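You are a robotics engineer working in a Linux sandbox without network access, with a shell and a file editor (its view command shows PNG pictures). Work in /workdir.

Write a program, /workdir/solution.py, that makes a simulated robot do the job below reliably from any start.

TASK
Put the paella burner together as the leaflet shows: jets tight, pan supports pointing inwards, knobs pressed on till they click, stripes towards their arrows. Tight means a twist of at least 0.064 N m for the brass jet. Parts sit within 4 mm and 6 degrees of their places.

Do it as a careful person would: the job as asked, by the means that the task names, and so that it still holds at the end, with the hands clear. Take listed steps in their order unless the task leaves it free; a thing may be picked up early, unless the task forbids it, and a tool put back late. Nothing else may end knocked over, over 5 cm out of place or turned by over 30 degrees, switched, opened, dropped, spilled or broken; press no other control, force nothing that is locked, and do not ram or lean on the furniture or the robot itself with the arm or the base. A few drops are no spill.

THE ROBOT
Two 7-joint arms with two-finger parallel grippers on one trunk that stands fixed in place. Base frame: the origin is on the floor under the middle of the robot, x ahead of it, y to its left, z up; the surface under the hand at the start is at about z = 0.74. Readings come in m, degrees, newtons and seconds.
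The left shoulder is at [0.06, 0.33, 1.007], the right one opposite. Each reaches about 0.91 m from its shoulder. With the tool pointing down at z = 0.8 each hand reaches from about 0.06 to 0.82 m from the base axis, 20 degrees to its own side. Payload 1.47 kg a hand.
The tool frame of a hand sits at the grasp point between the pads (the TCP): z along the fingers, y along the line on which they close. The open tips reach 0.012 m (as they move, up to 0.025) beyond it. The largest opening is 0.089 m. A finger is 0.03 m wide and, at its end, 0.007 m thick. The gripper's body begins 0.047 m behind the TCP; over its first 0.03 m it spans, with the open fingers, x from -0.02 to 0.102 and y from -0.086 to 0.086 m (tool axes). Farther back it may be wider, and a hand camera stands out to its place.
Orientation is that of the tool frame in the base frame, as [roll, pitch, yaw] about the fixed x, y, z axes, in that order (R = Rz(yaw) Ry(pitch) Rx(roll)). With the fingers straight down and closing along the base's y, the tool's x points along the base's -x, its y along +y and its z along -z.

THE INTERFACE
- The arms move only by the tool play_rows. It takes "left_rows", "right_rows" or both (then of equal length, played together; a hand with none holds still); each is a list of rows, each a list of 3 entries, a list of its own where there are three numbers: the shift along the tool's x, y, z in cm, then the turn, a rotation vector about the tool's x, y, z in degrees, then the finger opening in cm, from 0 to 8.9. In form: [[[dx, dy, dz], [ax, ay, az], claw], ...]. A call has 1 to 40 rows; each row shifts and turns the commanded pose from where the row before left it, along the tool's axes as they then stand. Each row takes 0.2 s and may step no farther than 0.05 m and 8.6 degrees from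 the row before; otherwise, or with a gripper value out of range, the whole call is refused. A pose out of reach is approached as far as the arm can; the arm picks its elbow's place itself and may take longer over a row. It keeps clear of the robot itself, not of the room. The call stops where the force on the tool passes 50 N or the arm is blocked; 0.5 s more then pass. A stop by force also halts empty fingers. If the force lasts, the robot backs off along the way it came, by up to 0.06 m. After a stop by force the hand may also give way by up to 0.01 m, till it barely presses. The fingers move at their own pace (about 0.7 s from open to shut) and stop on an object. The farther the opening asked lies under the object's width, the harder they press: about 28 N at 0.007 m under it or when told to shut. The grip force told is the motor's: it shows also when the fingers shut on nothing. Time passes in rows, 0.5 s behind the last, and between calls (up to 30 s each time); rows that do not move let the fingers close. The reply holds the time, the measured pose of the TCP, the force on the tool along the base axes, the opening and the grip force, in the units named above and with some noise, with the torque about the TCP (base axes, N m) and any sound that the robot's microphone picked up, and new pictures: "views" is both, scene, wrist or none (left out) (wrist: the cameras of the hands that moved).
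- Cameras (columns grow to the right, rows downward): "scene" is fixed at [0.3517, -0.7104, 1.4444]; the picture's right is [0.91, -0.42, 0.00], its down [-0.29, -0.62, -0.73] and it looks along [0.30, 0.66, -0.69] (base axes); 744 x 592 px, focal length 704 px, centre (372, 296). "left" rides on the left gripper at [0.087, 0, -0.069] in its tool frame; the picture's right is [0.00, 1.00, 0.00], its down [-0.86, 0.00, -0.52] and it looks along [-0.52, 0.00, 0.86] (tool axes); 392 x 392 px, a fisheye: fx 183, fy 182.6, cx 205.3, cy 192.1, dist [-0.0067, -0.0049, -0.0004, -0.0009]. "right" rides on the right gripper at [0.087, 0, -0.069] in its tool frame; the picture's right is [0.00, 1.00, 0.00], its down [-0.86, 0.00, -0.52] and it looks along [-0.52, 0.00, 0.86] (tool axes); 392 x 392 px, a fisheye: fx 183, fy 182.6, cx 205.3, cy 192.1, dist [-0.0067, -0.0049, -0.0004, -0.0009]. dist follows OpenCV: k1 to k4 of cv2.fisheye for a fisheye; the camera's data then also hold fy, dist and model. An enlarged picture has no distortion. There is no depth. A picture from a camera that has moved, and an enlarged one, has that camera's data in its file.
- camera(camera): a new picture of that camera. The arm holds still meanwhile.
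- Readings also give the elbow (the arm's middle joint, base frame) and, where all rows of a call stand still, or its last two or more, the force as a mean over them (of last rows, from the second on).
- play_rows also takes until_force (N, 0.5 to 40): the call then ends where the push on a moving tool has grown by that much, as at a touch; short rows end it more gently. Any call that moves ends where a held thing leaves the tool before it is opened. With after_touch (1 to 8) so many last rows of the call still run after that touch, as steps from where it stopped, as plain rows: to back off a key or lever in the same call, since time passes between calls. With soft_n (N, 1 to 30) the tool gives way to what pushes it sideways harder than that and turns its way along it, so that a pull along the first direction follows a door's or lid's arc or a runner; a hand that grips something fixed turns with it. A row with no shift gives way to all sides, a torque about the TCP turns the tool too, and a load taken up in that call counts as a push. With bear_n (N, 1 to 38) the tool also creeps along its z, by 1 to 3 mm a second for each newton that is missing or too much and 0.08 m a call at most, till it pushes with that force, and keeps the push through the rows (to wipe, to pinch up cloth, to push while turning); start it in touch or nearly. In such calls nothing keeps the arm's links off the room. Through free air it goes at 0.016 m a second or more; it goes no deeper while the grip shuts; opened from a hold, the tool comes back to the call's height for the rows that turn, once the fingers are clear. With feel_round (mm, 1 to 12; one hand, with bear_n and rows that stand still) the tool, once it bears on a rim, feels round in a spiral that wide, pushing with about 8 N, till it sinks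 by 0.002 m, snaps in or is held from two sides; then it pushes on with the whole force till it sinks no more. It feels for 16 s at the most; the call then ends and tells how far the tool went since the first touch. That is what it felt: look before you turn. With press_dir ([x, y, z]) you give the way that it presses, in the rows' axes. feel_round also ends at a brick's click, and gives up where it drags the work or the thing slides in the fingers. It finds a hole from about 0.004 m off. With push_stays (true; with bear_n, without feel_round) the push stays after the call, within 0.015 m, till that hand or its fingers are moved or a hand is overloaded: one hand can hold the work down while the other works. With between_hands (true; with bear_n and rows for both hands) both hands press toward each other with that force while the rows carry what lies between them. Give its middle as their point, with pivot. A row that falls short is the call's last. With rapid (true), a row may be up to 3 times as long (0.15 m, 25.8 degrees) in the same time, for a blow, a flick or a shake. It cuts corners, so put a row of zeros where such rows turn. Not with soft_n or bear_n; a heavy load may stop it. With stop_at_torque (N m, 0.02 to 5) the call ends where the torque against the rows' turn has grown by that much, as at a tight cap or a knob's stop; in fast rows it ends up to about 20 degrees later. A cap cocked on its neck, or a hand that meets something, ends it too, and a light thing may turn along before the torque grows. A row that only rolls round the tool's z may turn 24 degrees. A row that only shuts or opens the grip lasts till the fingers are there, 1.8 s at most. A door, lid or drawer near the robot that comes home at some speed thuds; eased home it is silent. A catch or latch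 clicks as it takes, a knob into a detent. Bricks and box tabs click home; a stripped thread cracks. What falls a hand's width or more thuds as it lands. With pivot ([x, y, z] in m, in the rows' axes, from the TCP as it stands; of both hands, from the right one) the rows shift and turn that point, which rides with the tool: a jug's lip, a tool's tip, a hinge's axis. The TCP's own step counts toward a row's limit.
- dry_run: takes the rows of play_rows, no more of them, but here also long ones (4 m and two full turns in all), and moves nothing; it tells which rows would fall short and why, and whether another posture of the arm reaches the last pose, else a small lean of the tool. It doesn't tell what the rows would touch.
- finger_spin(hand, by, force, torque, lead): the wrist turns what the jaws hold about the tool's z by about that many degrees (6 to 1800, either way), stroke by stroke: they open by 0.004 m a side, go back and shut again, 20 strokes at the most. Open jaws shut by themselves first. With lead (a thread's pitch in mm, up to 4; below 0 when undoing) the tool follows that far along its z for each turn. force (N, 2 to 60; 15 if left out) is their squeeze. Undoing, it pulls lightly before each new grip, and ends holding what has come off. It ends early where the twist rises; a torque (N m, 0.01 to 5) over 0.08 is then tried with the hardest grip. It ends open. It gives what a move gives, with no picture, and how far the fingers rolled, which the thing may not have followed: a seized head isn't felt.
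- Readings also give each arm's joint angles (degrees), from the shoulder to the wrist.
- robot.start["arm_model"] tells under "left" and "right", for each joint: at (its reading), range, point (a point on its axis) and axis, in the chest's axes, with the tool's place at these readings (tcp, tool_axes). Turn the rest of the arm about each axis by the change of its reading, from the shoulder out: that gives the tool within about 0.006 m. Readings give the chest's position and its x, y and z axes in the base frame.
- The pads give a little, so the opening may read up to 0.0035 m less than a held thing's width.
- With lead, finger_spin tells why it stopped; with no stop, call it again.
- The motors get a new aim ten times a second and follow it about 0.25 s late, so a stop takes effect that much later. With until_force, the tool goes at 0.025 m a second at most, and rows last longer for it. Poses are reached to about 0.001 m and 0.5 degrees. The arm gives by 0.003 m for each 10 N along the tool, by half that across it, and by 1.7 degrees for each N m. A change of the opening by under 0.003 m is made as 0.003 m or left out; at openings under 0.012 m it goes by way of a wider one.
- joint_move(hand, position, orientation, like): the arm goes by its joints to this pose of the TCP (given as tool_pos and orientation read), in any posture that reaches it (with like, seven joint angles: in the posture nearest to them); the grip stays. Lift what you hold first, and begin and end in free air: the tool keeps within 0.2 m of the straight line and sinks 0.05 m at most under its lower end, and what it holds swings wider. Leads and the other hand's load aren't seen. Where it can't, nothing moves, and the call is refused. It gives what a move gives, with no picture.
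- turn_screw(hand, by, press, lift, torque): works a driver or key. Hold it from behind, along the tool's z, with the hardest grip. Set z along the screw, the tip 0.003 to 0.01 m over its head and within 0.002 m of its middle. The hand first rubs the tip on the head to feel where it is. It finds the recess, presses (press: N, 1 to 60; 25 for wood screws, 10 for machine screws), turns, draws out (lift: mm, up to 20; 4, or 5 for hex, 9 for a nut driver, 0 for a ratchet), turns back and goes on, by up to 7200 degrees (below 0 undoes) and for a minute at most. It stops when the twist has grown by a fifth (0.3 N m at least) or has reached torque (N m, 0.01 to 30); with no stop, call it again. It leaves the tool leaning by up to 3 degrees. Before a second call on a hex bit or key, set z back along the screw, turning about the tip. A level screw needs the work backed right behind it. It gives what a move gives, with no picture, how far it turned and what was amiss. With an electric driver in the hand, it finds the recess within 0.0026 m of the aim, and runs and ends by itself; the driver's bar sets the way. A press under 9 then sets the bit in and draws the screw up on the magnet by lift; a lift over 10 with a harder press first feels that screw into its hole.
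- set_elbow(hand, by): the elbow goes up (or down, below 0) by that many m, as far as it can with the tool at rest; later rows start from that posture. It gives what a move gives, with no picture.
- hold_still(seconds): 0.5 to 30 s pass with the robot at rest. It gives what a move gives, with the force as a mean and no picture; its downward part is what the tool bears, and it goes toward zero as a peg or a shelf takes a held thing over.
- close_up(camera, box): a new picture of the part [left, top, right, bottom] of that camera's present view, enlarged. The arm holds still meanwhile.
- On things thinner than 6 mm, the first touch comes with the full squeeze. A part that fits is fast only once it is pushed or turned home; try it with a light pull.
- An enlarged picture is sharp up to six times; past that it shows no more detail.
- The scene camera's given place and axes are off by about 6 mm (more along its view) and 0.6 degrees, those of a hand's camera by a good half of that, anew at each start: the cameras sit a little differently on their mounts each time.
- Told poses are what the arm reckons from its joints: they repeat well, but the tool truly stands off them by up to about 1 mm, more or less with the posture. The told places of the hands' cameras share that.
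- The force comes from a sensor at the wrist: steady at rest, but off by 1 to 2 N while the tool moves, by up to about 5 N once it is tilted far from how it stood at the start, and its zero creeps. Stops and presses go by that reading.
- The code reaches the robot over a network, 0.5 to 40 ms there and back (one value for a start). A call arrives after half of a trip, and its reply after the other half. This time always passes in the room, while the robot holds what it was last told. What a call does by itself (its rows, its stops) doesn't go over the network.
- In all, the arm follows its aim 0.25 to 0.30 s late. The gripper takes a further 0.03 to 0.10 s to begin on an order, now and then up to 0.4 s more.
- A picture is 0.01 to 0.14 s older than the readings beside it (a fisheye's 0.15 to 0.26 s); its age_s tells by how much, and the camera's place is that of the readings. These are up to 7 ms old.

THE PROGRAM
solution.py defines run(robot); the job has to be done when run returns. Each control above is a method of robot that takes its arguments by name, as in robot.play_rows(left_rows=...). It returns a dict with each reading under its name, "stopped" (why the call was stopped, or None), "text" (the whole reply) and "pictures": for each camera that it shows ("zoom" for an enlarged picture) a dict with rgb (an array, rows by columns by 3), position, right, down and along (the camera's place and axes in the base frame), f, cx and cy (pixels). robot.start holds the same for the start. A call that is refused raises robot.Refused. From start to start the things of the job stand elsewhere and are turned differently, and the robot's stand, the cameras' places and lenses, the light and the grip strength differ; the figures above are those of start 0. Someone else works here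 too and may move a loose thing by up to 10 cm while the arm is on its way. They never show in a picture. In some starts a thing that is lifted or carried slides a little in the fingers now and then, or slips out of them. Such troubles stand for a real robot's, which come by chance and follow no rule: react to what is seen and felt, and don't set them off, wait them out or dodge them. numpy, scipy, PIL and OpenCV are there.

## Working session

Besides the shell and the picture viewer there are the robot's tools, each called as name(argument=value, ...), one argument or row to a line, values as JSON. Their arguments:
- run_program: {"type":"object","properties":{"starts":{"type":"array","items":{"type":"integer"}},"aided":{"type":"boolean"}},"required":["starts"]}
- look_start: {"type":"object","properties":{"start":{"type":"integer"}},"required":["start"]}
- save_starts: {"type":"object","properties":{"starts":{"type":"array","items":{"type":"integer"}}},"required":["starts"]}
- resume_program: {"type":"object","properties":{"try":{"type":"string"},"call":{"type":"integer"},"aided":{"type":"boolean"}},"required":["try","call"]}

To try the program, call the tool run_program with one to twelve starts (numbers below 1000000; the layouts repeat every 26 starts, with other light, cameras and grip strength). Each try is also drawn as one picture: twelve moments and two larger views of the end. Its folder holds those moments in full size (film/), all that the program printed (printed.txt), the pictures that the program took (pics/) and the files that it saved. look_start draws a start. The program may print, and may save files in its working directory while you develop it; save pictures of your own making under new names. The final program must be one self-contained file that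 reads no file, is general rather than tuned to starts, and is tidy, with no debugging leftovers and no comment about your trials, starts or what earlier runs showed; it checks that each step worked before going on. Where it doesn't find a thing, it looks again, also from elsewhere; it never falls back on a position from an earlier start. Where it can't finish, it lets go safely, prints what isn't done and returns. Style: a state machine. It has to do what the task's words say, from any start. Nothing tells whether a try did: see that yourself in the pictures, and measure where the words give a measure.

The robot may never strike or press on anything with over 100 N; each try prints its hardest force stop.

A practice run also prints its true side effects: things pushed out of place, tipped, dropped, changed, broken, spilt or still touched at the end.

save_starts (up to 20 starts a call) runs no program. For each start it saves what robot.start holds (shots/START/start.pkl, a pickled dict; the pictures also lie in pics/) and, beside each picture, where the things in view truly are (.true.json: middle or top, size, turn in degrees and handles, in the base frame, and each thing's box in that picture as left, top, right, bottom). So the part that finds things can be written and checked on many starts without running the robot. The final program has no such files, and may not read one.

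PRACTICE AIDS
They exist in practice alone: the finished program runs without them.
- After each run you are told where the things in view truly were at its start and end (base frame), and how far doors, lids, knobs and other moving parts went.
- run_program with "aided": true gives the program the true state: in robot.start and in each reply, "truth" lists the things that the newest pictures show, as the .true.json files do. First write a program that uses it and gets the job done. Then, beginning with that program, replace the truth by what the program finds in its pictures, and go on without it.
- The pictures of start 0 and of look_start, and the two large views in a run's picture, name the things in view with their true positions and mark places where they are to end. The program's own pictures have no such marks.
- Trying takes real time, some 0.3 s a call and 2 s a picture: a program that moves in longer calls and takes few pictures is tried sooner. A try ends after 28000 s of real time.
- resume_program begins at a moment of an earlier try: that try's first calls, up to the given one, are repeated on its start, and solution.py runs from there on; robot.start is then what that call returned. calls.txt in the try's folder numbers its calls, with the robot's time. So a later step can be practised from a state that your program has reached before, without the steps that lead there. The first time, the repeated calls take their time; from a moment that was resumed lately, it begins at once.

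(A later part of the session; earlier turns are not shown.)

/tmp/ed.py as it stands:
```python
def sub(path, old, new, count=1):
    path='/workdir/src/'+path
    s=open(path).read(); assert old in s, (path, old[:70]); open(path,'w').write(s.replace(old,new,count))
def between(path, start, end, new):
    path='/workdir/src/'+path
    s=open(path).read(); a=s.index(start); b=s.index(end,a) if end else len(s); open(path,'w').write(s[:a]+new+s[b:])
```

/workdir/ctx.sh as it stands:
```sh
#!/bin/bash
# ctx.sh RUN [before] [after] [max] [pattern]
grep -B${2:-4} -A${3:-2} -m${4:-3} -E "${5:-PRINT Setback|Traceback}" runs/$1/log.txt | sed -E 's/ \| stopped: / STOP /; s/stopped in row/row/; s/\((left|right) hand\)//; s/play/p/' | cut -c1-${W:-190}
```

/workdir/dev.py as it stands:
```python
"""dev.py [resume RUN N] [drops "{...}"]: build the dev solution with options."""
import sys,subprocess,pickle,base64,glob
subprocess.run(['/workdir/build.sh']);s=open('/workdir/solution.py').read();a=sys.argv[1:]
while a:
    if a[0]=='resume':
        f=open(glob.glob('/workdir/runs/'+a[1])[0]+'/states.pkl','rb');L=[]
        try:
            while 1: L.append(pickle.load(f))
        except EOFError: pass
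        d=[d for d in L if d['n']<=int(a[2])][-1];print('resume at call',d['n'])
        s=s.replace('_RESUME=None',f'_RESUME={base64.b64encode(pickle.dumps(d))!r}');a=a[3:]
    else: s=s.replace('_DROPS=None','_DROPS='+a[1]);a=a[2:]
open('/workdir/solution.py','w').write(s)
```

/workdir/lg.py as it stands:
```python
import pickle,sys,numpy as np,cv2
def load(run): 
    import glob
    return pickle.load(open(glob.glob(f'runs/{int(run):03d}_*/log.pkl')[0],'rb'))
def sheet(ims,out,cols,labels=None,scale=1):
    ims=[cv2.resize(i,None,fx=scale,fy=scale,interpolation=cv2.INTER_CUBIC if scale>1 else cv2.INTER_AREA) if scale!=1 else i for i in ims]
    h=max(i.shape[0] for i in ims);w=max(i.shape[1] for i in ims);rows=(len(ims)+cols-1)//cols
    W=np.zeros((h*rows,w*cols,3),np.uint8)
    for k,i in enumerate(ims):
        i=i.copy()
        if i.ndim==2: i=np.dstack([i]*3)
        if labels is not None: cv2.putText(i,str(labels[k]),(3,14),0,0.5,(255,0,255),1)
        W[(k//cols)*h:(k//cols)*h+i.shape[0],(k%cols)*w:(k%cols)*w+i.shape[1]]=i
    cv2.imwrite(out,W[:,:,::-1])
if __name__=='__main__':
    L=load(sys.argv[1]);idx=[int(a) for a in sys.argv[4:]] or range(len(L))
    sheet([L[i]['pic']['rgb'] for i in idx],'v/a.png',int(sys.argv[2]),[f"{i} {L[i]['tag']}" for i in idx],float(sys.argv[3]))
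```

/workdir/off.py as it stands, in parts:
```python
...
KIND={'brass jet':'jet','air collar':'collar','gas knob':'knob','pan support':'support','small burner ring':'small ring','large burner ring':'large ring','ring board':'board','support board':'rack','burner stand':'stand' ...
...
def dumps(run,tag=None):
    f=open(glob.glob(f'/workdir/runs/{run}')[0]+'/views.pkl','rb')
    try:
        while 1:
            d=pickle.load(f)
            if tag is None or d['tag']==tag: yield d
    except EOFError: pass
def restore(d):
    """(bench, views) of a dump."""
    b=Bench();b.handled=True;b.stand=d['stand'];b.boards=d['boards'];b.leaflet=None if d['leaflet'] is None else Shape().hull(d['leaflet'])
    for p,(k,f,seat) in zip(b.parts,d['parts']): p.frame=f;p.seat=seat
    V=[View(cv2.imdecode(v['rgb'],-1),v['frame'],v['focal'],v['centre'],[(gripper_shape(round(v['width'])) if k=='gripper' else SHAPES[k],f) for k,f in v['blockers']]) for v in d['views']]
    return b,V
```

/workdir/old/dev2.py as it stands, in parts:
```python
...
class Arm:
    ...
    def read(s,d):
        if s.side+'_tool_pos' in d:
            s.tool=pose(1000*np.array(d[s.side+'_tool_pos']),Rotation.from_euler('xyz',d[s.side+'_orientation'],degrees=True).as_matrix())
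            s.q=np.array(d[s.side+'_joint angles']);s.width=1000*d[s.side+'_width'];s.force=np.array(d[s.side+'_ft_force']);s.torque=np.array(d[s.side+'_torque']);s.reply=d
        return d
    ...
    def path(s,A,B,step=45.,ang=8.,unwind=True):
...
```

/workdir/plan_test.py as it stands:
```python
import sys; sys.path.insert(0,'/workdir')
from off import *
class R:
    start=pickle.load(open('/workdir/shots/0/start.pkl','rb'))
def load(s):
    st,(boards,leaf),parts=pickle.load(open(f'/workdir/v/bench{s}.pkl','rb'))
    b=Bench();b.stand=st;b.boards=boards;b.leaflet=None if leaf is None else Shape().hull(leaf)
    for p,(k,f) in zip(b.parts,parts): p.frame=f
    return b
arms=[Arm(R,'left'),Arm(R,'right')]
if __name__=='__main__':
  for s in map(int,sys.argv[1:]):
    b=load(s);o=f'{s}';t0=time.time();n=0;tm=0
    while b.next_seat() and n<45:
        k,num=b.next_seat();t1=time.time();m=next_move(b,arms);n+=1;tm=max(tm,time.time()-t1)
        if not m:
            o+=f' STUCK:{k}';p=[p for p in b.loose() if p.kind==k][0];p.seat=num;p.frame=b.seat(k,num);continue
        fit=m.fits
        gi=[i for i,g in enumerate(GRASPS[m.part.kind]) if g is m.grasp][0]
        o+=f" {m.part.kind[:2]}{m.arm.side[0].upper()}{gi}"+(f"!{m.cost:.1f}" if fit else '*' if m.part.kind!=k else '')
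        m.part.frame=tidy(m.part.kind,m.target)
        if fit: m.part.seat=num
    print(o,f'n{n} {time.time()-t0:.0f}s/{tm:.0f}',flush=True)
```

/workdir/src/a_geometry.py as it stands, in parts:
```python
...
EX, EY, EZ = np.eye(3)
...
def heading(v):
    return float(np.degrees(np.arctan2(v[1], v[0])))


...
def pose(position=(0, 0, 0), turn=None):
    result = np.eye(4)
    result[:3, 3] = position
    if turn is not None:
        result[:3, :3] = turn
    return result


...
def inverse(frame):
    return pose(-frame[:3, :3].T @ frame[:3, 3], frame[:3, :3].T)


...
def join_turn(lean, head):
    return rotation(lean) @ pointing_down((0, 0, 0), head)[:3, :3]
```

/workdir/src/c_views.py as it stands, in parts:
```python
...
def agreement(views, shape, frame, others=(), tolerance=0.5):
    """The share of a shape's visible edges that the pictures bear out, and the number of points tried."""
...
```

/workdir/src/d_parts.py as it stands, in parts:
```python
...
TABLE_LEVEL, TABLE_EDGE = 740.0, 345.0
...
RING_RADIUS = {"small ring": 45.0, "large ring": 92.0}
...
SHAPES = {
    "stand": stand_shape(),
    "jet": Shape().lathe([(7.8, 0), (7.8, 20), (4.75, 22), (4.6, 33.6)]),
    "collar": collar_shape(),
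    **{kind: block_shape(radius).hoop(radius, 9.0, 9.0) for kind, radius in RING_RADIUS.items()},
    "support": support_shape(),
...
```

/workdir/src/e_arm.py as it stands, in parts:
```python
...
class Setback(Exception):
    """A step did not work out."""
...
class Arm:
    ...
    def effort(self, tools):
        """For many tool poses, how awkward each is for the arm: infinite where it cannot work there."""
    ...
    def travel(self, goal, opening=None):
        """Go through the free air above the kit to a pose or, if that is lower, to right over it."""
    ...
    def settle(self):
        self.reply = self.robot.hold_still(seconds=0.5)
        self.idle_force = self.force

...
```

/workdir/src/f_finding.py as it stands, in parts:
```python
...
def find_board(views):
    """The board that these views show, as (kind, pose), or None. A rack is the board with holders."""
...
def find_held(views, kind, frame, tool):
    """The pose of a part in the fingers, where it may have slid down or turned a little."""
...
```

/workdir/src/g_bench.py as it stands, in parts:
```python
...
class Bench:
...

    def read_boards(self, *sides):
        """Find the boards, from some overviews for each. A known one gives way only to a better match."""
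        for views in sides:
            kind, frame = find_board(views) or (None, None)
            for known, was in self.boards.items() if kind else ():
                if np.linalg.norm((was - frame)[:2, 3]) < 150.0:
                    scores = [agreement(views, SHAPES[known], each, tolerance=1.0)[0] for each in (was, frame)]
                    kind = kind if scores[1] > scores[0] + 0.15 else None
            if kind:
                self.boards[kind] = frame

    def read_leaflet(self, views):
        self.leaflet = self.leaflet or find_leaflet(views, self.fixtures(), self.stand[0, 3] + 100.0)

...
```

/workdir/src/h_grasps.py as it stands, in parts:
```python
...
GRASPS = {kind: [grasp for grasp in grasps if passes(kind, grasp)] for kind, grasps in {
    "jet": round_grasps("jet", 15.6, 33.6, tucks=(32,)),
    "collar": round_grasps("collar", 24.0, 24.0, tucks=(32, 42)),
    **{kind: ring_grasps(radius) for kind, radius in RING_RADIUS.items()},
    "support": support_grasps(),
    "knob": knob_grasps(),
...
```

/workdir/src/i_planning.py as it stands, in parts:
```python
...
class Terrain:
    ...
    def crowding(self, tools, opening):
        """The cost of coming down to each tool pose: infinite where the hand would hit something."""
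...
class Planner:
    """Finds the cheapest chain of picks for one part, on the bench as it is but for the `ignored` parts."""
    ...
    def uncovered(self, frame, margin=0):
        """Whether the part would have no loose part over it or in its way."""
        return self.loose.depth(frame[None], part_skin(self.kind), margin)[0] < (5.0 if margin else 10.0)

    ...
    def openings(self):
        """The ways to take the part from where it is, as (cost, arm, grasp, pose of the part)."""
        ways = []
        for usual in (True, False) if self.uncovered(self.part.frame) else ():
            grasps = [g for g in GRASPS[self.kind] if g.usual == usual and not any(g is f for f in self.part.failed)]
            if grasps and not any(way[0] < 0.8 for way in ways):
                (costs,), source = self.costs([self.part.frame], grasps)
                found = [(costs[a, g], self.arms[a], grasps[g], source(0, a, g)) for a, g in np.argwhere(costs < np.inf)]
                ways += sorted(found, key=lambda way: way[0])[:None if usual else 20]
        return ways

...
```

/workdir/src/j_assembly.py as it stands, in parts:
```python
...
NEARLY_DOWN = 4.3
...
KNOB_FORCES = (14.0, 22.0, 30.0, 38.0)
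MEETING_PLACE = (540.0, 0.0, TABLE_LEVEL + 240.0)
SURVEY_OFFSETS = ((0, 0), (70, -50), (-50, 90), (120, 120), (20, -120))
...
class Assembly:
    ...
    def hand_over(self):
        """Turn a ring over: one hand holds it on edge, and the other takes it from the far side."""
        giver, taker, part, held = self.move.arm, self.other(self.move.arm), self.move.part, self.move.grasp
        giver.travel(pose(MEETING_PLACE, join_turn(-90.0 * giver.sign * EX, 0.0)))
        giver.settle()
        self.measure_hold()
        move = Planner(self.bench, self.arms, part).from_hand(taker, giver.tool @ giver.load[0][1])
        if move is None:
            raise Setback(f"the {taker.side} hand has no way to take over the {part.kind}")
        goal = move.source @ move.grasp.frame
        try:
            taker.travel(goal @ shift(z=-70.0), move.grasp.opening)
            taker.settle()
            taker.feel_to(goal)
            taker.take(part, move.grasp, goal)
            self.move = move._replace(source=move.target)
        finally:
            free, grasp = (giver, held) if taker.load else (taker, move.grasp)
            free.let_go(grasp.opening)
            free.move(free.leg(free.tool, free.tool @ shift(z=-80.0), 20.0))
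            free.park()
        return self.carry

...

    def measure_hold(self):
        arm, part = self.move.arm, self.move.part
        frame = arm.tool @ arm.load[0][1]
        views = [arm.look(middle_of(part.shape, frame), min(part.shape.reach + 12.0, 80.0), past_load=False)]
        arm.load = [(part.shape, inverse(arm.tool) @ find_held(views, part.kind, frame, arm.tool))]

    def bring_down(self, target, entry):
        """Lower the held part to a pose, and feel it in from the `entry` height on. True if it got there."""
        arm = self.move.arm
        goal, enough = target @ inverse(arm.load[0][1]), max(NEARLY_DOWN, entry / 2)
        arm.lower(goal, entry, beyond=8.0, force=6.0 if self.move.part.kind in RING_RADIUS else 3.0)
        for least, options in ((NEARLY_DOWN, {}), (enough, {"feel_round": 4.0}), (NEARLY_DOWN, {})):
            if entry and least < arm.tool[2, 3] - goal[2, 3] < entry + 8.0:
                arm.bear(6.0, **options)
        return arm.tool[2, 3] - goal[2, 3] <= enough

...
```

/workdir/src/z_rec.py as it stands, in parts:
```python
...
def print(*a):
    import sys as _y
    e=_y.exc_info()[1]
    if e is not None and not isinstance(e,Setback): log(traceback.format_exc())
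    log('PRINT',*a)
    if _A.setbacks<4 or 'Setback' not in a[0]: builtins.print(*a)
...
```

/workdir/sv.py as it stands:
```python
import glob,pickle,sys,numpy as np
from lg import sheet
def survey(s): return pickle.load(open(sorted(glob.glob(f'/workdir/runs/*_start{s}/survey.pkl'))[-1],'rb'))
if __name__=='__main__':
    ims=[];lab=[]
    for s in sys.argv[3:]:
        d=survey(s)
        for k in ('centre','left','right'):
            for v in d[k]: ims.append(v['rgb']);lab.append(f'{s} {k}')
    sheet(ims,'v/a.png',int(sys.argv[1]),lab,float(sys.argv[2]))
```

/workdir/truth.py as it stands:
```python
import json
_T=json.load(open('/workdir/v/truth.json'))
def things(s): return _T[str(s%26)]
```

run_program(
  starts=[61,28,30,31,42,51,44],
  aided=true,
)

```text
start 61: the program ran to its end; ended at 1632 s after 699 calls; force stops 0; side effects: none; picture: runs/028_start61/film.png
truly, at the start (base frame, m): burner stand middle [0.71, 0.122, 0.768], turned -87.0 degrees; air collar middle [0.549, 0.549, 0.762], turned 136.0 degrees; large burner ring middle [0.697, 0.571, 0.765], turned 63.0 degrees; air collar middle [0.505, 0.437, 0.751], turned -78.0 degrees; small burner ring middle [0.752, 0.464, 0.759], turned -98.0 degrees; pan support middle [0.79, -0.118, 0.788], turned -90.0 degrees; pan support middle [0.72, -0.118, 0.788], turned -90.0 degrees; pan support middle [0.79, -0.238, 0.788], turned -90.0 degrees; pan support middle [0.72, -0.238, 0.788], turned -90.0 degrees; brass jet middle [0.625, -0.208, 0.758], turned -56.0 degrees; gas knob middle [0.676, -0.223, 0.762], turned -126.0 degrees; brass jet middle [0.757, -0.226, 0.758], turned -48.0 degrees; gas knob middle [0.756, -0.123, 0.762], turned 173.0 degrees; support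 board middle [0.675, -0.173, 0.76], turned -90.0 degrees
truly, at the end (base frame, m): burner stand middle [0.71, 0.122, 0.768], turned -87.0 degrees; air collar middle [0.689, 0.121, 0.772], turned 109.0 degrees; large burner ring middle [0.734, 0.122, 0.793], turned -87.0 degrees; air collar middle [0.641, 0.118, 0.772], turned 176.0 degrees; small burner ring middle [0.734, 0.122, 0.793], turned -87.0 degrees; pan support middle [0.672, 0.055, 0.797], turned -132.0 degrees; pan support middle [0.665, 0.185, 0.797], turned 138.0 degrees; pan support middle [0.802, 0.062, 0.797], turned -42.0 degrees; pan support middle [0.795, 0.191, 0.797], turned 48.0 degrees; brass jet middle [0.688, 0.121, 0.777], turned -38.0 degrees; gas knob middle [0.579, 0.147, 0.79], turned -87.0 degrees; brass jet middle [0.641, 0.118, 0.777], turned -53.0 degrees; gas knob middle [0.582, 0.083, 0.79], turned -87.0 degrees; ring board middle [0.685, 0.458, 0.745], turned -83.0 degrees; support board middle [0.675, -0.173, 0.76], turned -90.0 degrees
Setback: the part slipped out of the right hand.
Setback: the part slipped out of the left hand.
The burner is put together.

start 28: the program ran to its end; ended at 1260 s after 542 calls; force stops 0; side effects: none; picture: runs/028_start28/film.png
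truly, at the start (base frame, m): burner stand middle [0.688, 0.117, 0.768], turned -92.0 degrees; air collar middle [0.574, 0.541, 0.762], turned 37.0 degrees; large burner ring middle [0.741, 0.425, 0.759], turned -96.0 degrees; air collar middle [0.598, 0.397, 0.762], turned 128.0 degrees; small burner ring middle [0.742, 0.424, 0.759], turned -96.0 degrees; pan support middle [0.79, -0.118, 0.788], turned -90.0 degrees; pan support middle [0.72, -0.118, 0.788], turned -90.0 degrees; pan support middle [0.79, -0.238, 0.788], turned -90.0 degrees; pan support middle [0.72, -0.238, 0.788], turned -90.0 degrees; brass jet middle [0.668, -0.183, 0.758], turned -127.0 degrees; gas knob middle [0.534, -0.159, 0.762], turned 12.0 degrees; brass jet middle [0.637, -0.099, 0.758], turned -64.0 degrees; gas knob middle [0.606, -0.181, 0.762], turned 169.0 degrees; ring board middle [0.699, 0.429, 0.745], turned -96.0 degrees
truly, at the end (base frame, m): burner stand middle [0.688, 0.118, 0.768], turned -92.0 degrees; air collar middle [0.667, 0.118, 0.772], turned 6.0 degrees; large burner ring middle [0.711, 0.116, 0.793], turned -91.0 degrees; air collar middle [0.618, 0.12, 0.772], turned 110.0 degrees; small burner ring middle [0.711, 0.116, 0.793], turned -91.0 degrees; pan support middle [0.644, 0.054, 0.797], turned -137.0 degrees; pan support middle [0.648, 0.184, 0.797], turned 133.0 degrees; pan support middle [0.774, 0.05, 0.797], turned -47.0 degrees; pan support middle [0.778, 0.18, 0.797], turned 43.0 degrees; brass jet middle [0.666, 0.118, 0.777], turned 104.0 degrees; gas knob middle [0.559, 0.153, 0.79], turned -92.0 degrees; brass jet middle [0.619, 0.12, 0.777], turned 5.0 degrees; gas knob middle [0.557, 0.09, 0.79], turned -92.0 degrees; ring board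 middle [0.699, 0.429, 0.745], turned -96.0 degrees; support board middle [0.675, -0.172, 0.76], turned -90.0 degrees
The burner is put together.

start 30: the program ran to its end; ended at 1107 s after 491 calls; force stops 0; side effects: none; picture: runs/028_start30/film.png
truly, at the start (base frame, m): burner stand middle [0.649, -0.018, 0.768], turned -93.0 degrees; air collar middle [0.517, 0.314, 0.762], turned -129.0 degrees; large burner ring middle [0.676, 0.327, 0.759], turned -103.0 degrees; air collar middle [0.462, 0.341, 0.762], turned 13.0 degrees; small burner ring middle [0.69, 0.32, 0.759], turned -98.0 degrees; pan support middle [0.74, -0.288, 0.788], turned -97.0 degrees; pan support middle [0.67, -0.28, 0.788], turned -97.0 degrees; pan support middle [0.726, -0.407, 0.788], turned -97.0 degrees; pan support middle [0.656, -0.399, 0.788], turned -97.0 degrees; brass jet middle [0.588, -0.255, 0.767], turned -97.0 degrees; gas knob middle [0.532, -0.307, 0.762], turned -67.0 degrees; brass jet middle [0.625, -0.329, 0.758], turned 14.0 degrees; gas knob middle [0.606, -0.385, 0.762], turned -21.0 degrees; ring board middle [0.619, 0.307, 0.745], turned -91.0 degrees; support board middle [0.619, -0.329, 0.76], turned -97.0 degrees
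truly, at the end (base frame, m): burner stand middle [0.649, -0.018, 0.768], turned -93.0 degrees; air collar middle [0.627, -0.017, 0.772], turned -161.0 degrees; large burner ring middle [0.673, -0.019, 0.793], turned -93.0 degrees; air collar middle [0.581, -0.014, 0.772], turned 25.0 degrees; small burner ring middle [0.673, -0.02, 0.793], turned -93.0 degrees; pan support middle [0.604, -0.08, 0.797], turned -138.0 degrees; pan support middle [0.611, 0.05, 0.798], turned 132.0 degrees; pan support middle [0.734, -0.087, 0.797], turned -48.0 degrees; pan support middle [0.741, 0.042, 0.797], turned 42.0 degrees; brass jet middle [0.627, -0.017, 0.777], turned -85.0 degrees; gas knob middle [0.518, -0.043, 0.79], turned -93.0 degrees; brass jet middle [0.58, -0.014, 0.777], turned -58.0 degrees; gas knob middle [0.521, 0.021, 0.79], turned -93.0 degrees; support board middle [0.619, -0.329, 0.76], turned -97.0 degrees; ring board middle [0.619, 0.307, 0.745], turned -91.0 degrees
The burner is put together.

start 31: the program ran to its end; ended at 1248 s after 550 calls; force stops 0; side effects: none; picture: runs/028_start31/film.png
truly, at the start (base frame, m): burner stand middle [0.581, 0.03, 0.768], turned -90.0 degrees; air collar middle [0.409, 0.405, 0.762], turned 144.0 degrees; large burner ring middle [0.613, 0.367, 0.759], turned -87.0 degrees; air collar middle [0.464, 0.438, 0.762], turned -96.0 degrees; small burner ring middle [0.613, 0.367, 0.759], turned -87.0 degrees; pan support middle [0.715, -0.223, 0.788], turned -93.0 degrees; pan support middle [0.645, -0.219, 0.788], turned -93.0 degrees; pan support middle [0.708, -0.342, 0.788], turned -93.0 degrees; pan support middle [0.638, -0.339, 0.788], turned -93.0 degrees; brass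 jet middle [0.643, -0.279, 0.758], turned 1.0 degrees; gas knob middle [0.527, -0.275, 0.762], turned -118.0 degrees; brass jet middle [0.476, -0.265, 0.758], turned 64.0 degrees; gas knob middle [0.435, -0.317, 0.762], turned 40.0 degrees; ring board middle [0.571, 0.364, 0.745], turned -87.0 degrees; support board middle [0.597, -0.271, 0.76], turned -93.0 degrees
truly, at the end (base frame, m): burner stand middle [0.581, 0.03, 0.768], turned -90.0 degrees; air collar middle [0.512, 0.03, 0.772], turned 128.0 degrees; large burner ring middle [0.604, 0.029, 0.793], turned -90.0 degrees; air collar middle [0.559, 0.029, 0.772], turned 143.0 degrees; small burner ring middle [0.605, 0.029, 0.793], turned -90.0 degrees; pan support middle [0.54, -0.035, 0.797], turned -135.0 degrees; pan support middle [0.539, 0.094, 0.797], turned 135.0 degrees; pan support middle [0.67, -0.034, 0.797], turned -45.0 degrees; pan support middle [0.669, 0.095, 0.797], turned 45.0 degrees; brass jet middle [0.512, 0.029, 0.777], turned -49.0 degrees; gas knob middle [0.451, 0.061, 0.79], turned -89.0 degrees; brass jet middle [0.559, 0.03, 0.777], turned -25.0 degrees; gas knob middle [0.452, -0.003, 0.79], turned -89.0 degrees; ring board middle [0.571, 0.364, 0.745], turned -87.0 degrees; support board middle [0.596, -0.271, 0.76], turned -93.0 degrees
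The burner is put together.

start 42: the program ran to its end; ended at 1431 s after 618 calls; force stops 0; side effects: none; picture: runs/028_start42/film.png
truly, at the start (base frame, m): burner stand middle [0.707, 0.124, 0.768], turned -89.0 degrees; air collar middle [0.637, 0.55, 0.762], turned 141.0 degrees; large burner ring middle [0.746, 0.415, 0.759], turned -90.0 degrees; air collar middle [0.521, 0.421, 0.751], turned -90.0 degrees; small burner ring middle [0.746, 0.415, 0.759], turned -90.0 degrees; pan support middle [0.79, -0.118, 0.788], turned -90.0 degrees; pan support middle [0.72, -0.118, 0.788], turned -90.0 degrees; pan support middle [0.79, -0.238, 0.788], turned -90.0 degrees; pan support middle [0.72, -0.238, 0.788], turned -90.0 degrees; brass jet middle [0.604, -0.215, 0.758], turned -2.0 degrees; gas knob middle [0.574, -0.119, 0.762], turned -121.0 degrees; brass jet middle [0.518, -0.102, 0.758], turned -27.0 degrees; gas knob middle [0.65, -0.229, 0.762], turned 24.0 degrees; support board middle [0.675, -0.173, 0.76], turned -90.0 degrees; ring board middle [0.704, 0.415, 0.745], turned -90.0 degrees
truly, at the end (base frame, m): burner stand middle [0.707, 0.124, 0.768], turned -89.0 degrees; air collar middle [0.686, 0.123, 0.772], turned 98.0 degrees; large burner ring middle [0.731, 0.124, 0.793], turned -89.0 degrees; air collar middle [0.639, 0.123, 0.772], turned -36.0 degrees; small burner ring middle [0.732, 0.124, 0.793], turned -89.0 degrees; pan support middle [0.667, 0.058, 0.797], turned -134.0 degrees; pan support middle [0.664, 0.188, 0.797], turned 136.0 degrees; pan support middle [0.797, 0.061, 0.797], turned -44.0 degrees; pan support middle [0.794, 0.191, 0.797], turned 46.0 degrees; brass jet middle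 [0.638, 0.122, 0.777], turned 134.0 degrees; gas knob middle [0.577, 0.153, 0.79], turned -88.0 degrees; brass jet middle [0.685, 0.124, 0.777], turned 44.0 degrees; gas knob middle [0.578, 0.089, 0.79], turned -88.0 degrees; ring board middle [0.704, 0.415, 0.745], turned -90.0 degrees
Setback: the large ring does not go down to its place.
Setback: the part slipped out of the left hand.
Setback: the fingers did not close on the large ring.
The burner is put together.

start 51: the program ran to its end; ended at 1250 s after 543 calls; force stops 0; side effects: none; picture: runs/028_start51/film.png
truly, at the start (base frame, m): burner stand middle [0.571, -0.021, 0.768], turned -93.0 degrees; air collar middle [0.424, 0.263, 0.762], turned -162.0 degrees; large burner ring middle [0.635, 0.32, 0.759], turned -39.0 degrees; air collar middle [0.446, 0.307, 0.762], turned -8.0 degrees; small burner ring middle [0.618, 0.304, 0.759], turned -92.0 degrees; pan support middle [0.683, -0.283, 0.788], turned -93.0 degrees; pan support middle [0.613, -0.279, 0.788], turned -93.0 degrees; pan support middle [0.676, -0.403, 0.788], turned -93.0 degrees; pan support middle [0.606, -0.399, 0.788], turned -93.0 degrees; brass jet middle [0.555, -0.277, 0.758], turned -150.0 degrees; gas knob middle [0.504, -0.26, 0.762], turned -66.0 degrees; brass jet middle [0.573, -0.331, 0.758], turned 151.0 degrees; gas knob middle [0.552, -0.387, 0.762], turned -56.0 degrees; support board middle [0.565, -0.331, 0.76], turned -93.0 degrees; ring board middle [0.575, 0.306, 0.745], turned -92.0 degrees
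truly, at the end (base frame, m): burner stand middle [0.571, -0.021, 0.768], turned -93.0 degrees; air collar middle [0.502, -0.017, 0.772], turned -176.0 degrees; large burner ring middle [0.595, -0.023, 0.793], turned -94.0 degrees; air collar middle [0.549, -0.02, 0.772], turned -10.0 degrees; small burner ring middle [0.595, -0.023, 0.793], turned -93.0 degrees; pan support middle [0.526, -0.084, 0.797], turned -138.0 degrees; pan support middle [0.532, 0.046, 0.797], turned 132.0 degrees; pan support middle [0.662, 0.04, 0.797], turned 42.0 degrees; pan support middle [0.656, -0.09, 0.797], turned -48.0 degrees; brass jet middle [0.549, -0.02, 0.777], turned 51.0 degrees; gas knob middle [0.439, -0.046, 0.79], turned -93.0 degrees; brass jet middle [0.502, -0.017, 0.777], turned 48.0 degrees; gas knob middle [0.443, 0.018, 0.79], turned -92.0 degrees; support board middle [0.564, -0.331, 0.76], turned -93.0 degrees; ring board middle [0.575, 0.306, 0.745], turned -92.0 degrees
Setback: the part slipped out of the left hand.
The burner is put together.

start 44: the program ran to its end; ended at 1111 s after 566 calls; force stops 0; side effects: none; picture: runs/028_start44/film.png
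truly, at the start (base frame, m): burner stand middle [0.7, 0.077, 0.768], turned -90.0 degrees; air collar middle [0.544, 0.466, 0.762], turned 59.0 degrees; large burner ring middle [0.647, 0.579, 0.756], turned -54.0 degrees; air collar middle [0.555, 0.4, 0.762], turned -55.0 degrees; small burner ring middle [0.759, 0.353, 0.759], turned -146.0 degrees; pan support middle [0.79, -0.168, 0.788], turned -90.0 degrees; pan support middle [0.72, -0.168, 0.788], turned -90.0 degrees; pan support middle [0.79, -0.288, 0.788], turned -90.0 degrees; pan support middle [0.72, -0.288, 0.788], turned -90.0 degrees; brass jet middle [0.657, -0.183, 0.758], turned 135.0 degrees; gas knob middle [0.591, -0.191, 0.762], turned -9.0 degrees; brass jet middle [0.733, -0.233, 0.758], turned -6.0 degrees; gas knob middle [0.582, -0.251, 0.762], turned -18.0 degrees; ring board middle [0.675, 0.377, 0.745], turned -90.0 degrees
truly, at the end (base frame, m): burner stand middle [0.7, 0.077, 0.768], turned -90.0 degrees; air collar middle [0.677, 0.077, 0.772], turned 29.0 degrees; large burner ring middle [0.669, 0.613, 0.749], turned -44.0 degrees; air collar middle [0.632, 0.077, 0.772], turned -99.0 degrees; small burner ring middle [0.724, 0.078, 0.793], turned -89.0 degrees; pan support middle [0.79, -0.168, 0.788], turned -90.0 degrees; pan support middle [0.72, -0.168, 0.788], turned -90.0 degrees; pan support middle [0.79, -0.288, 0.788], turned -90.0 degrees; pan support middle [0.72, -0.288, 0.788], turned -90.0 degrees; brass jet middle [0.678, 0.077, 0.777], turned 2.0 degrees; gas knob middle [0.591, -0.191, 0.762], turned -9.0 degrees; brass jet middle [0.631, 0.077, 0.777], turned -41.0 degrees; gas knob middle [0.582, -0.251, 0.762], turned -18.0 degrees; ring board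 middle [0.675, 0.369, 0.745], turned -90.0 degrees; support board middle [0.675, -0.223, 0.76], turned -90.0 degrees
Setback: the fingers did not close on the large ring.
Setback: the hand met something on its way to the large ring.
Not fitted: 1 x large ring, 4 x support, 2 x knob.
```

```bash
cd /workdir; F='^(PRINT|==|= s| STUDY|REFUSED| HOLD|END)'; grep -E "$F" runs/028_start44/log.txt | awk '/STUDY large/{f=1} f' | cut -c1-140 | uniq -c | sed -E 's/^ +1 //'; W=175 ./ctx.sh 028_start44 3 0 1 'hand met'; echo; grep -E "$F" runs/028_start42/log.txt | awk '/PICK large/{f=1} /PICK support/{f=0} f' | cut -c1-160
```

```text
 STUDY large ring [647.7 579.9 755.] t177 h-144 TRUTH d[-0.7 -0.9 1.] t177 y-54.0 moved [-1.3 -0.3 -1.2] like 0.87
== 735s PICK large ring left g92 cost 0.3 fits False -> None
 HOLD d [-0.3 0.1 -0.2] r [-0.1 0.3 0.2] agree [0.12, 168.0] nominal: [539.3 -18.9 1071.5] t90 h180 TRUTH d[-2.3 -93.1 -93.5] t179 y-45.0
PRINT Setback: the fingers did not close on the large ring.
 STUDY large ring [646.4 580.6 858.3] t173 h-100 TRUTH d[22.6 31.4 -109.3] t180 y-43.0 moved [-2.3 -0.2 -0.9] like 0.04
= search
 STUDY large ring [669.5 612.6 748.9] t180 h-134 TRUTH d[-0.5 -0.6 0.1] t180 y-43.0 moved [-0.5 0.5 -0.4] like 0.78
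== 820s PICK large ring left g92 cost 0.5 fits False -> None
 HOLD d [-0. 0.1 -0.8] r [-0.3 0.6 0.1] agree [0.1, 170.0] nominal: [539.6 -19.1 1071.4] t90 h-180 TRUTH d[0.4 -92.9 -91.4] t180 y-45.0
PRINT Setback: the hand met something on its way to the large ring.
 STUDY large ring [670.4 612.8 746.6] t178 h-134 TRUTH d[-1.4 0.2 2.4] t180 y-44.0 moved [0.4 0.2 3.8] like 0.74
      3 = survey
 STUDY large ring [670.2 613.4 748.7] t180 h-135 TRUTH d[-1.2 -0.4 0.3] t180 y-44.0 moved [-0.6 0.7 -1.2] like 0.81
      3 = survey
PRINT Not fitted: 1 x large ring, 4 x support, 2 x knob.
END 1111s sim, 1368s real, cpu 187, calls 566
 #350 858s r p1  [605.3 -63. 1007.] q [1 29 1 104 90 88 -88] w32.8 f [-0.4 0. 0.8] 
 #351 860s r p8  [605.8 -143.8 1007.2] q [-5 30 -2 102 85 96 -88] w32.8 f [-0.4 -0.1 0.9] 
 #352 865s r p20  [387.9 -397.1 1007.7] q [-11 -28 0 136 0 72 -11] w32.8 f [-0.5 -0.6 0.1] 
PRINT Setback: the hand met something on its way to the large ring.

== 768s PICK large ring left g45 cost 2.6 fits False -> [745.8 414.8 759.] t0 h30
 HOLD d [3.1 0.2 1.8] r [0.3 0.1 -1.9] agree [0.26, 135.0] nominal: [745.1 414.6 865.6] t0 h30 TRUTH d[-10.1 12.4 -55.6] t34 y-63.0
PRINT Setback: the large ring does not go down to its place.
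PRINT Setback: the part slipped out of the left hand.
= search
 STUDY large ring [740.1 418.9 759.1] t0 h29 TRUTH d[-0.1 1.1 -0.1] t0 y-61.0 moved [-0.6 0.2 0.6] like 0.69
== 824s PICK large ring left g7 cost 0.6 fits True -> [730.9 124.4 793.] t0 h2
PRINT Setback: the fingers did not close on the large ring.
 STUDY large ring [739.9 416.7 759.5] t179 h-68 TRUTH d[-45.9 -16.7 -0.5] t0 y-61.0 moved [-0.3 -2.2 0.4] like 0.02
= search
 STUDY large ring [693.9 399.7 757.4] t1 h29 TRUTH d[0.1 0.3 1.6] t0 y-61.0 moved [-0.6 1.2 -0.1] like 0.7
== 877s PICK large ring left g7 cost 0.6 fits True -> [730.9 124.4 793.] t0 h2
 HOLD d [-1.6 -0.3 -0.9] r [0.8 0.5 -1.1] agree [0.62, 167.0] nominal: [730.7 124.5 856.6] t0 h2 TRUTH d[0.3 1.5 0.4] t1 y-88.0
 STUDY support [720.7 -237.7 788.] t0 h-90 TRUTH d[-0.7 -0.3 0.] t1 y-90.0 moved [0.1 -0.4 -0.4] like 0.96
```

```bash
cd /workdir && grep -h -A12 'PICK large.*None' runs/02[34]_start18/log.txt | grep -E 'PICK|HOLD' | cut -c1-150; grep -A22 '^== 768s' runs/028_start42/log.txt | sed -n '6,20p' | sed -E 's/ q \[[^]]*\]//' | cut -c1-150; cat > /tmp/r3.py <<'E'
import sys; sys.path.insert(0,'/workdir')
from plan_test import *
d=list(dumps('028_start44','study'))[-1];b,V=restore(d);p=b.parts[d['part']];p.frame=d['result'];print(p.frame[:3].round(2).tolist(),b.boards['board'][:3,3])
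P=Planner(b,arms,p);print(P.uncovered(p.frame))
for n,g in enumerate(GRASPS[p.kind]):
    if g.frame[2,2]>.99:
        t=(p.frame@g.frame)[None];print(n,round(heading(g.frame[:3,3])),'y',round(inverse(g.frame)[1,3]),'c',round(g.cost,1),'eff',round(arms[0].effort(t)[0],1),'crowd',P.terrain.crowding(t,g.opening)[0],end='; ')
E
python /tmp/r3.py
```

```text
== 734s PICK large ring left g92 cost 0.3 fits False -> None
 HOLD d [0.6 -0.1 0.6] r [0.3 -1.6 -0.1] agree [0.43, 173.0] nominal: [446.8 -18.6 982.7] t90 h180 TRUTH d[1.2 -3.4 0.3] t89 y-179.0
== 869s PICK large ring left g92 cost 0.3 fits False -> None
 HOLD d [0.7 -0.3 0.6] r [0.9 0.4 -0.1] agree [0.75, 174.0] nominal: [538.5 -20.4 1069.2] t90 h-180 TRUTH d[1.5 -0.6 -0.2] t91 y0.0
 #300 786s l play2  [742.9 506.4 780.5] w28.0 f [-0.4 -0.2 1.2] 
 #301 787s l play1  [742.5 506.1 780.8] w18.8 f [0.6 0.3 1.9] 
 #302 789s l play10 until=9.0 [742.9 505.9 816.] w18.4 f [-0.7 -0.4 -1.4] 
 #303 791s l play7  [742.8 505.8 890.1] w18.0 f [-0.8 -0.1 -1.1] 
 #304 793s l play8  [698.7 493.6 887.6] w18.0 f [-0.7 0.5 -0.2] 
 HOLD d [3.1 0.2 1.8] r [0.3 0.1 -1.9] agree [0.26, 135.0] nominal: [745.1 414.6 865.6] t0 h30 TRUTH d[-10.1 12.4 -55.6] t34 y-63.0
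 #307 797s l play11 until=6.0 [698.4 493.1 848.3] w18.0 f [-0.6 0.9 0.6] 
 #308 801s l play14 until=6.0 [698.2 493.3 788.4] w17.6 f [-0.8 0.3 0.6] 
 #309 802s l play12 until=6.0 [698.3 493.3 788.5] w17.6 f [-0.4 0.4 1.5] stopped in row 4 (left hand): TOUCH; 
PRINT Setback: the large ring does not go down to its place.
= recover
 #310 804s l play8  [698.1 493.5 880.6] w0.0 f [-0.4 0.2 0.6] stopped in row 6 (left hand): the held thing left the tool; the commanded pose is now th
PRINT Setback: the part slipped out of the left hand.
= recover
= search
[[-0.7, -0.71, -0.0, 670.23], [-0.71, 0.7, -0.0, 613.44], [0.0, -0.0, -1.0, 757.7]] [621.  553.9 740. ]
True
53 -135 y -91 c 0.2 eff inf crowd inf; 56 -135 y 91 c 0.2 eff inf crowd inf; 59 -90 y -91 c 0.8 eff 0.4 crowd inf; 62 -90 y 91 c 0.8 eff inf crowd inf; 65 -45 y -91 c 2.5 eff 0.0 crowd inf; 68 -45 y 91 c 2.5 eff inf crowd inf; 71 0 y -91 c 5.3 eff 0.0 crowd inf; 74 0 y 91 c 5.3 eff 0.1 crowd inf; 77 45 y -91 c 2.5 eff 0.2 crowd inf; 80 45 y 91 c 2.5 eff 0.0 crowd inf; 83 90 y -91 c 0.8 eff inf crowd inf; 86 90 y 91 c 0.8 eff 0.0 crowd inf; 89 135 y -91 c 0.2 eff inf crowd inf; 92 135 y 91 c 0.2 eff inf crowd inf; 
```

```bash
cd /workdir && cat > /tmp/r4.py <<'E'
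exec(open('/workdir/off.py').read())
for run in sorted(glob.glob('runs/02[678]_*')):
    s=int(run.split('start')[1])%26;T={KIND[t['name']]:np.array(t['centre'][:2])*1000 for t in true_things(s) if 'board' in t['name']}
    E=[[round(np.linalg.norm(d['boards'][k][:2,3]-T[k])) if k in d['boards'] else -1 for k in ('board','rack') if k in T] for d in dumps(run[5:],'parts') if len(d['views'])==6]
    if np.max(E)>12 or np.min(E)<0: print(run[5:],E)
D=[d for d in dumps('028_start44','parts') if len(d['views'])==6]
for d in D[1:]:
    b,V=restore(d);r=find_board(V[-2:]);T=D[0]['boards']['board']
    print(r and (r[0],r[1][:2,3].round().tolist(),np.round(agreement(V[-2:],SHAPES['board'],r[1],tolerance=1.0),2).tolist()),np.round(agreement(V[-2:],SHAPES['board'],T,tolerance=1.0),2).tolist())
E
python /tmp/r4.py
```

```text
026_start0 [[1, 1], [1, 1], [1, 1], [177, 1], [208, 1], [1, 1]]
026_start22 [[1, 1], [1, 1], [1, 1], [1, 1], [217, 1], [1, 1]]
026_start24 [[2, 3], [2, 3], [2, 3], [2, 3], [2, 3], [162, 3], [3, 3]]
026_start4 [[1, 0], [1, 0], [0, 0], [0, 0], [156, 0], [202, 1], [0, 1]]
026_start5 [[1, 1], [1, 1], [1, 1], [1, 1], [1, 1], [2, 1], [190, 2], [1, 2]]
027_start35 [[1, 0], [1, 0], [1, 0], [153, 0], [189, 0], [1, 0]]
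028_start44 [[1, 1], [8, 1], [8, 1], [185, 1], [185, 1], [9, 1]]
('board', [676.0, 369.0], [0.82, 594.0]) [0.41, 595.0]
('board', [676.0, 369.0], [0.88, 542.0]) [0.38, 540.0]
('board', [621.0, 554.0], [0.4, 591.0]) [0.33, 315.0]
None [0.17, 274.0]
('board', [676.0, 368.0], [0.81, 398.0]) [0.52, 390.0]
```

```bash
cd /workdir && cat > /tmp/e7.py <<'E'
exec(open('/tmp/ed.py').read())
between('g_bench.py','    def read_boards(self','    def read_leaflet','''    def read_boards(self, *sides):
        """Find the boards, from some overviews for each. A known one gives way only to a far better match."""
        for views in sides:
            kind, frame = find_board(views) or (None, None)
            for known, was in self.boards.items() if kind else ():
                if kind and (known == kind or np.linalg.norm((was - frame)[:2, 3]) < 250.0):
                    old, new = (agreement(views, SHAPES[known], each, tolerance=1.0)[0] for each in (was, frame))
                    kind = kind if new > max(old + 0.15, 0.6) else None
            if kind:
                self.boards[kind] = frame

''')
sub('i_planning.py','if grasps and not any(way[0] < 0.8 for way in ways):','if grasps and (self.kind in RING_RADIUS or not any(way[0] < 0.8 for way in ways)):')
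sub('j_assembly.py','MEETING_PLACE = (540.0, 0.0, TABLE_LEVEL + 240.0)','MEETING_PLACE = (540.0, 0.0, TABLE_LEVEL + 350.0)')
sub('j_assembly.py','''one hand holds it on edge, and''','''one hand lets it hang on edge, and''')
sub('j_assembly.py','''        giver.travel(pose(MEETING_PLACE, join_turn(-90.0 * giver.sign * EX, 0.0)))
        giver.settle()
        self.measure_hold()
''','''        tools = [pose(MEETING_PLACE, join_turn(-90.0 * giver.sign * EX, head)) for head in (0.0, 180.0)]
        giver.travel(min(tools, key=lambda tool: (tool @ giver.load[0][1])[2, 3]))
        giver.settle()
        if self.measure_hold() < 0.25:
            raise Setback(f"the {part.kind} has turned in the fingers")
''')
sub('j_assembly.py','''    def measure_hold(self):
''','''    def measure_hold(self):
        """See how the part sits in the fingers, and tell how well the picture bears that out."""
''')
sub('j_assembly.py','''        arm.load = [(part.shape, inverse(arm.tool) @ find_held(views, part.kind, frame, arm.tool))]
''','''        frame = find_held(views, part.kind, frame, arm.tool)
        arm.load = [(part.shape, inverse(arm.tool) @ frame)]
        return agreement(views, part.shape, frame, tolerance=1.0)[0]
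''')
sub('j_assembly.py','max(NEARLY_DOWN, entry / 2)','max(NEARLY_DOWN, entry / 2) if entry else 12.0')
E
python /tmp/e7.py; grep -B6 'STUDY large' runs/028_start44/log.txt | head -7 | cut -c1-60; python dev.py resume 028_start44 $(grep -B12 'STUDY large' runs/028_start44/log.txt | head -12 | grep -A2 SEATED | grep -oE '#[0-9]+' | head -1 | tr -d '#'); python - <<'E'
import pickle
f=open('/workdir/runs/028_start44/states.pkl','rb');L=[]
try:
    while 1:L.append(pickle.load(f)['n'])
except EOFError: print(L[-14:])
E
sed -n '283,296p' runs/028_start44/calls.txt | cut -c1-60
```

```text
 #279 716s l play6  [678.6 77.4 880.1] q [25 47 -5 63 4 72 1
 #280 718s l play11  [706.4 94.3 948.4] q [18 36 4 73 -3 59 
 #283 724s l play18  [690.9 74.6 946.7] q [5 36 24 77 -17 58
 SEATED True small ring [723.7 76.7 793.] t0 h-0 TRUTH d[0.3
 #286 729s l play16  [652.8 545.4 953.5] q [-32 34 17 73 -10
 #289 734s l play17  [642.6 571.9 955.1] q [-23 23 0 92 0 53
 STUDY large ring [647.7 579.9 755.] t177 h-144 TRUTH d[-0.7
resume at call 285
[263, 285, 291, 311, 329, 335, 362, 368, 406, 444, 482, 488, 527, 565]
283 723.6 s play_rows
284 724.6 s hold_still
285 724.6 s close_up
286 729.0 s play_rows
287 730.0 s hold_still
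288 730.0 s close_up
289 734.0 s play_rows
290 735.0 s hold_still
291 735.0 s close_up
292 740.5 s play_rows
293 743.4 s play_rows
294 745.9 s play_rows
295 750.7 s play_rows
296 751.6 s play_rows
```

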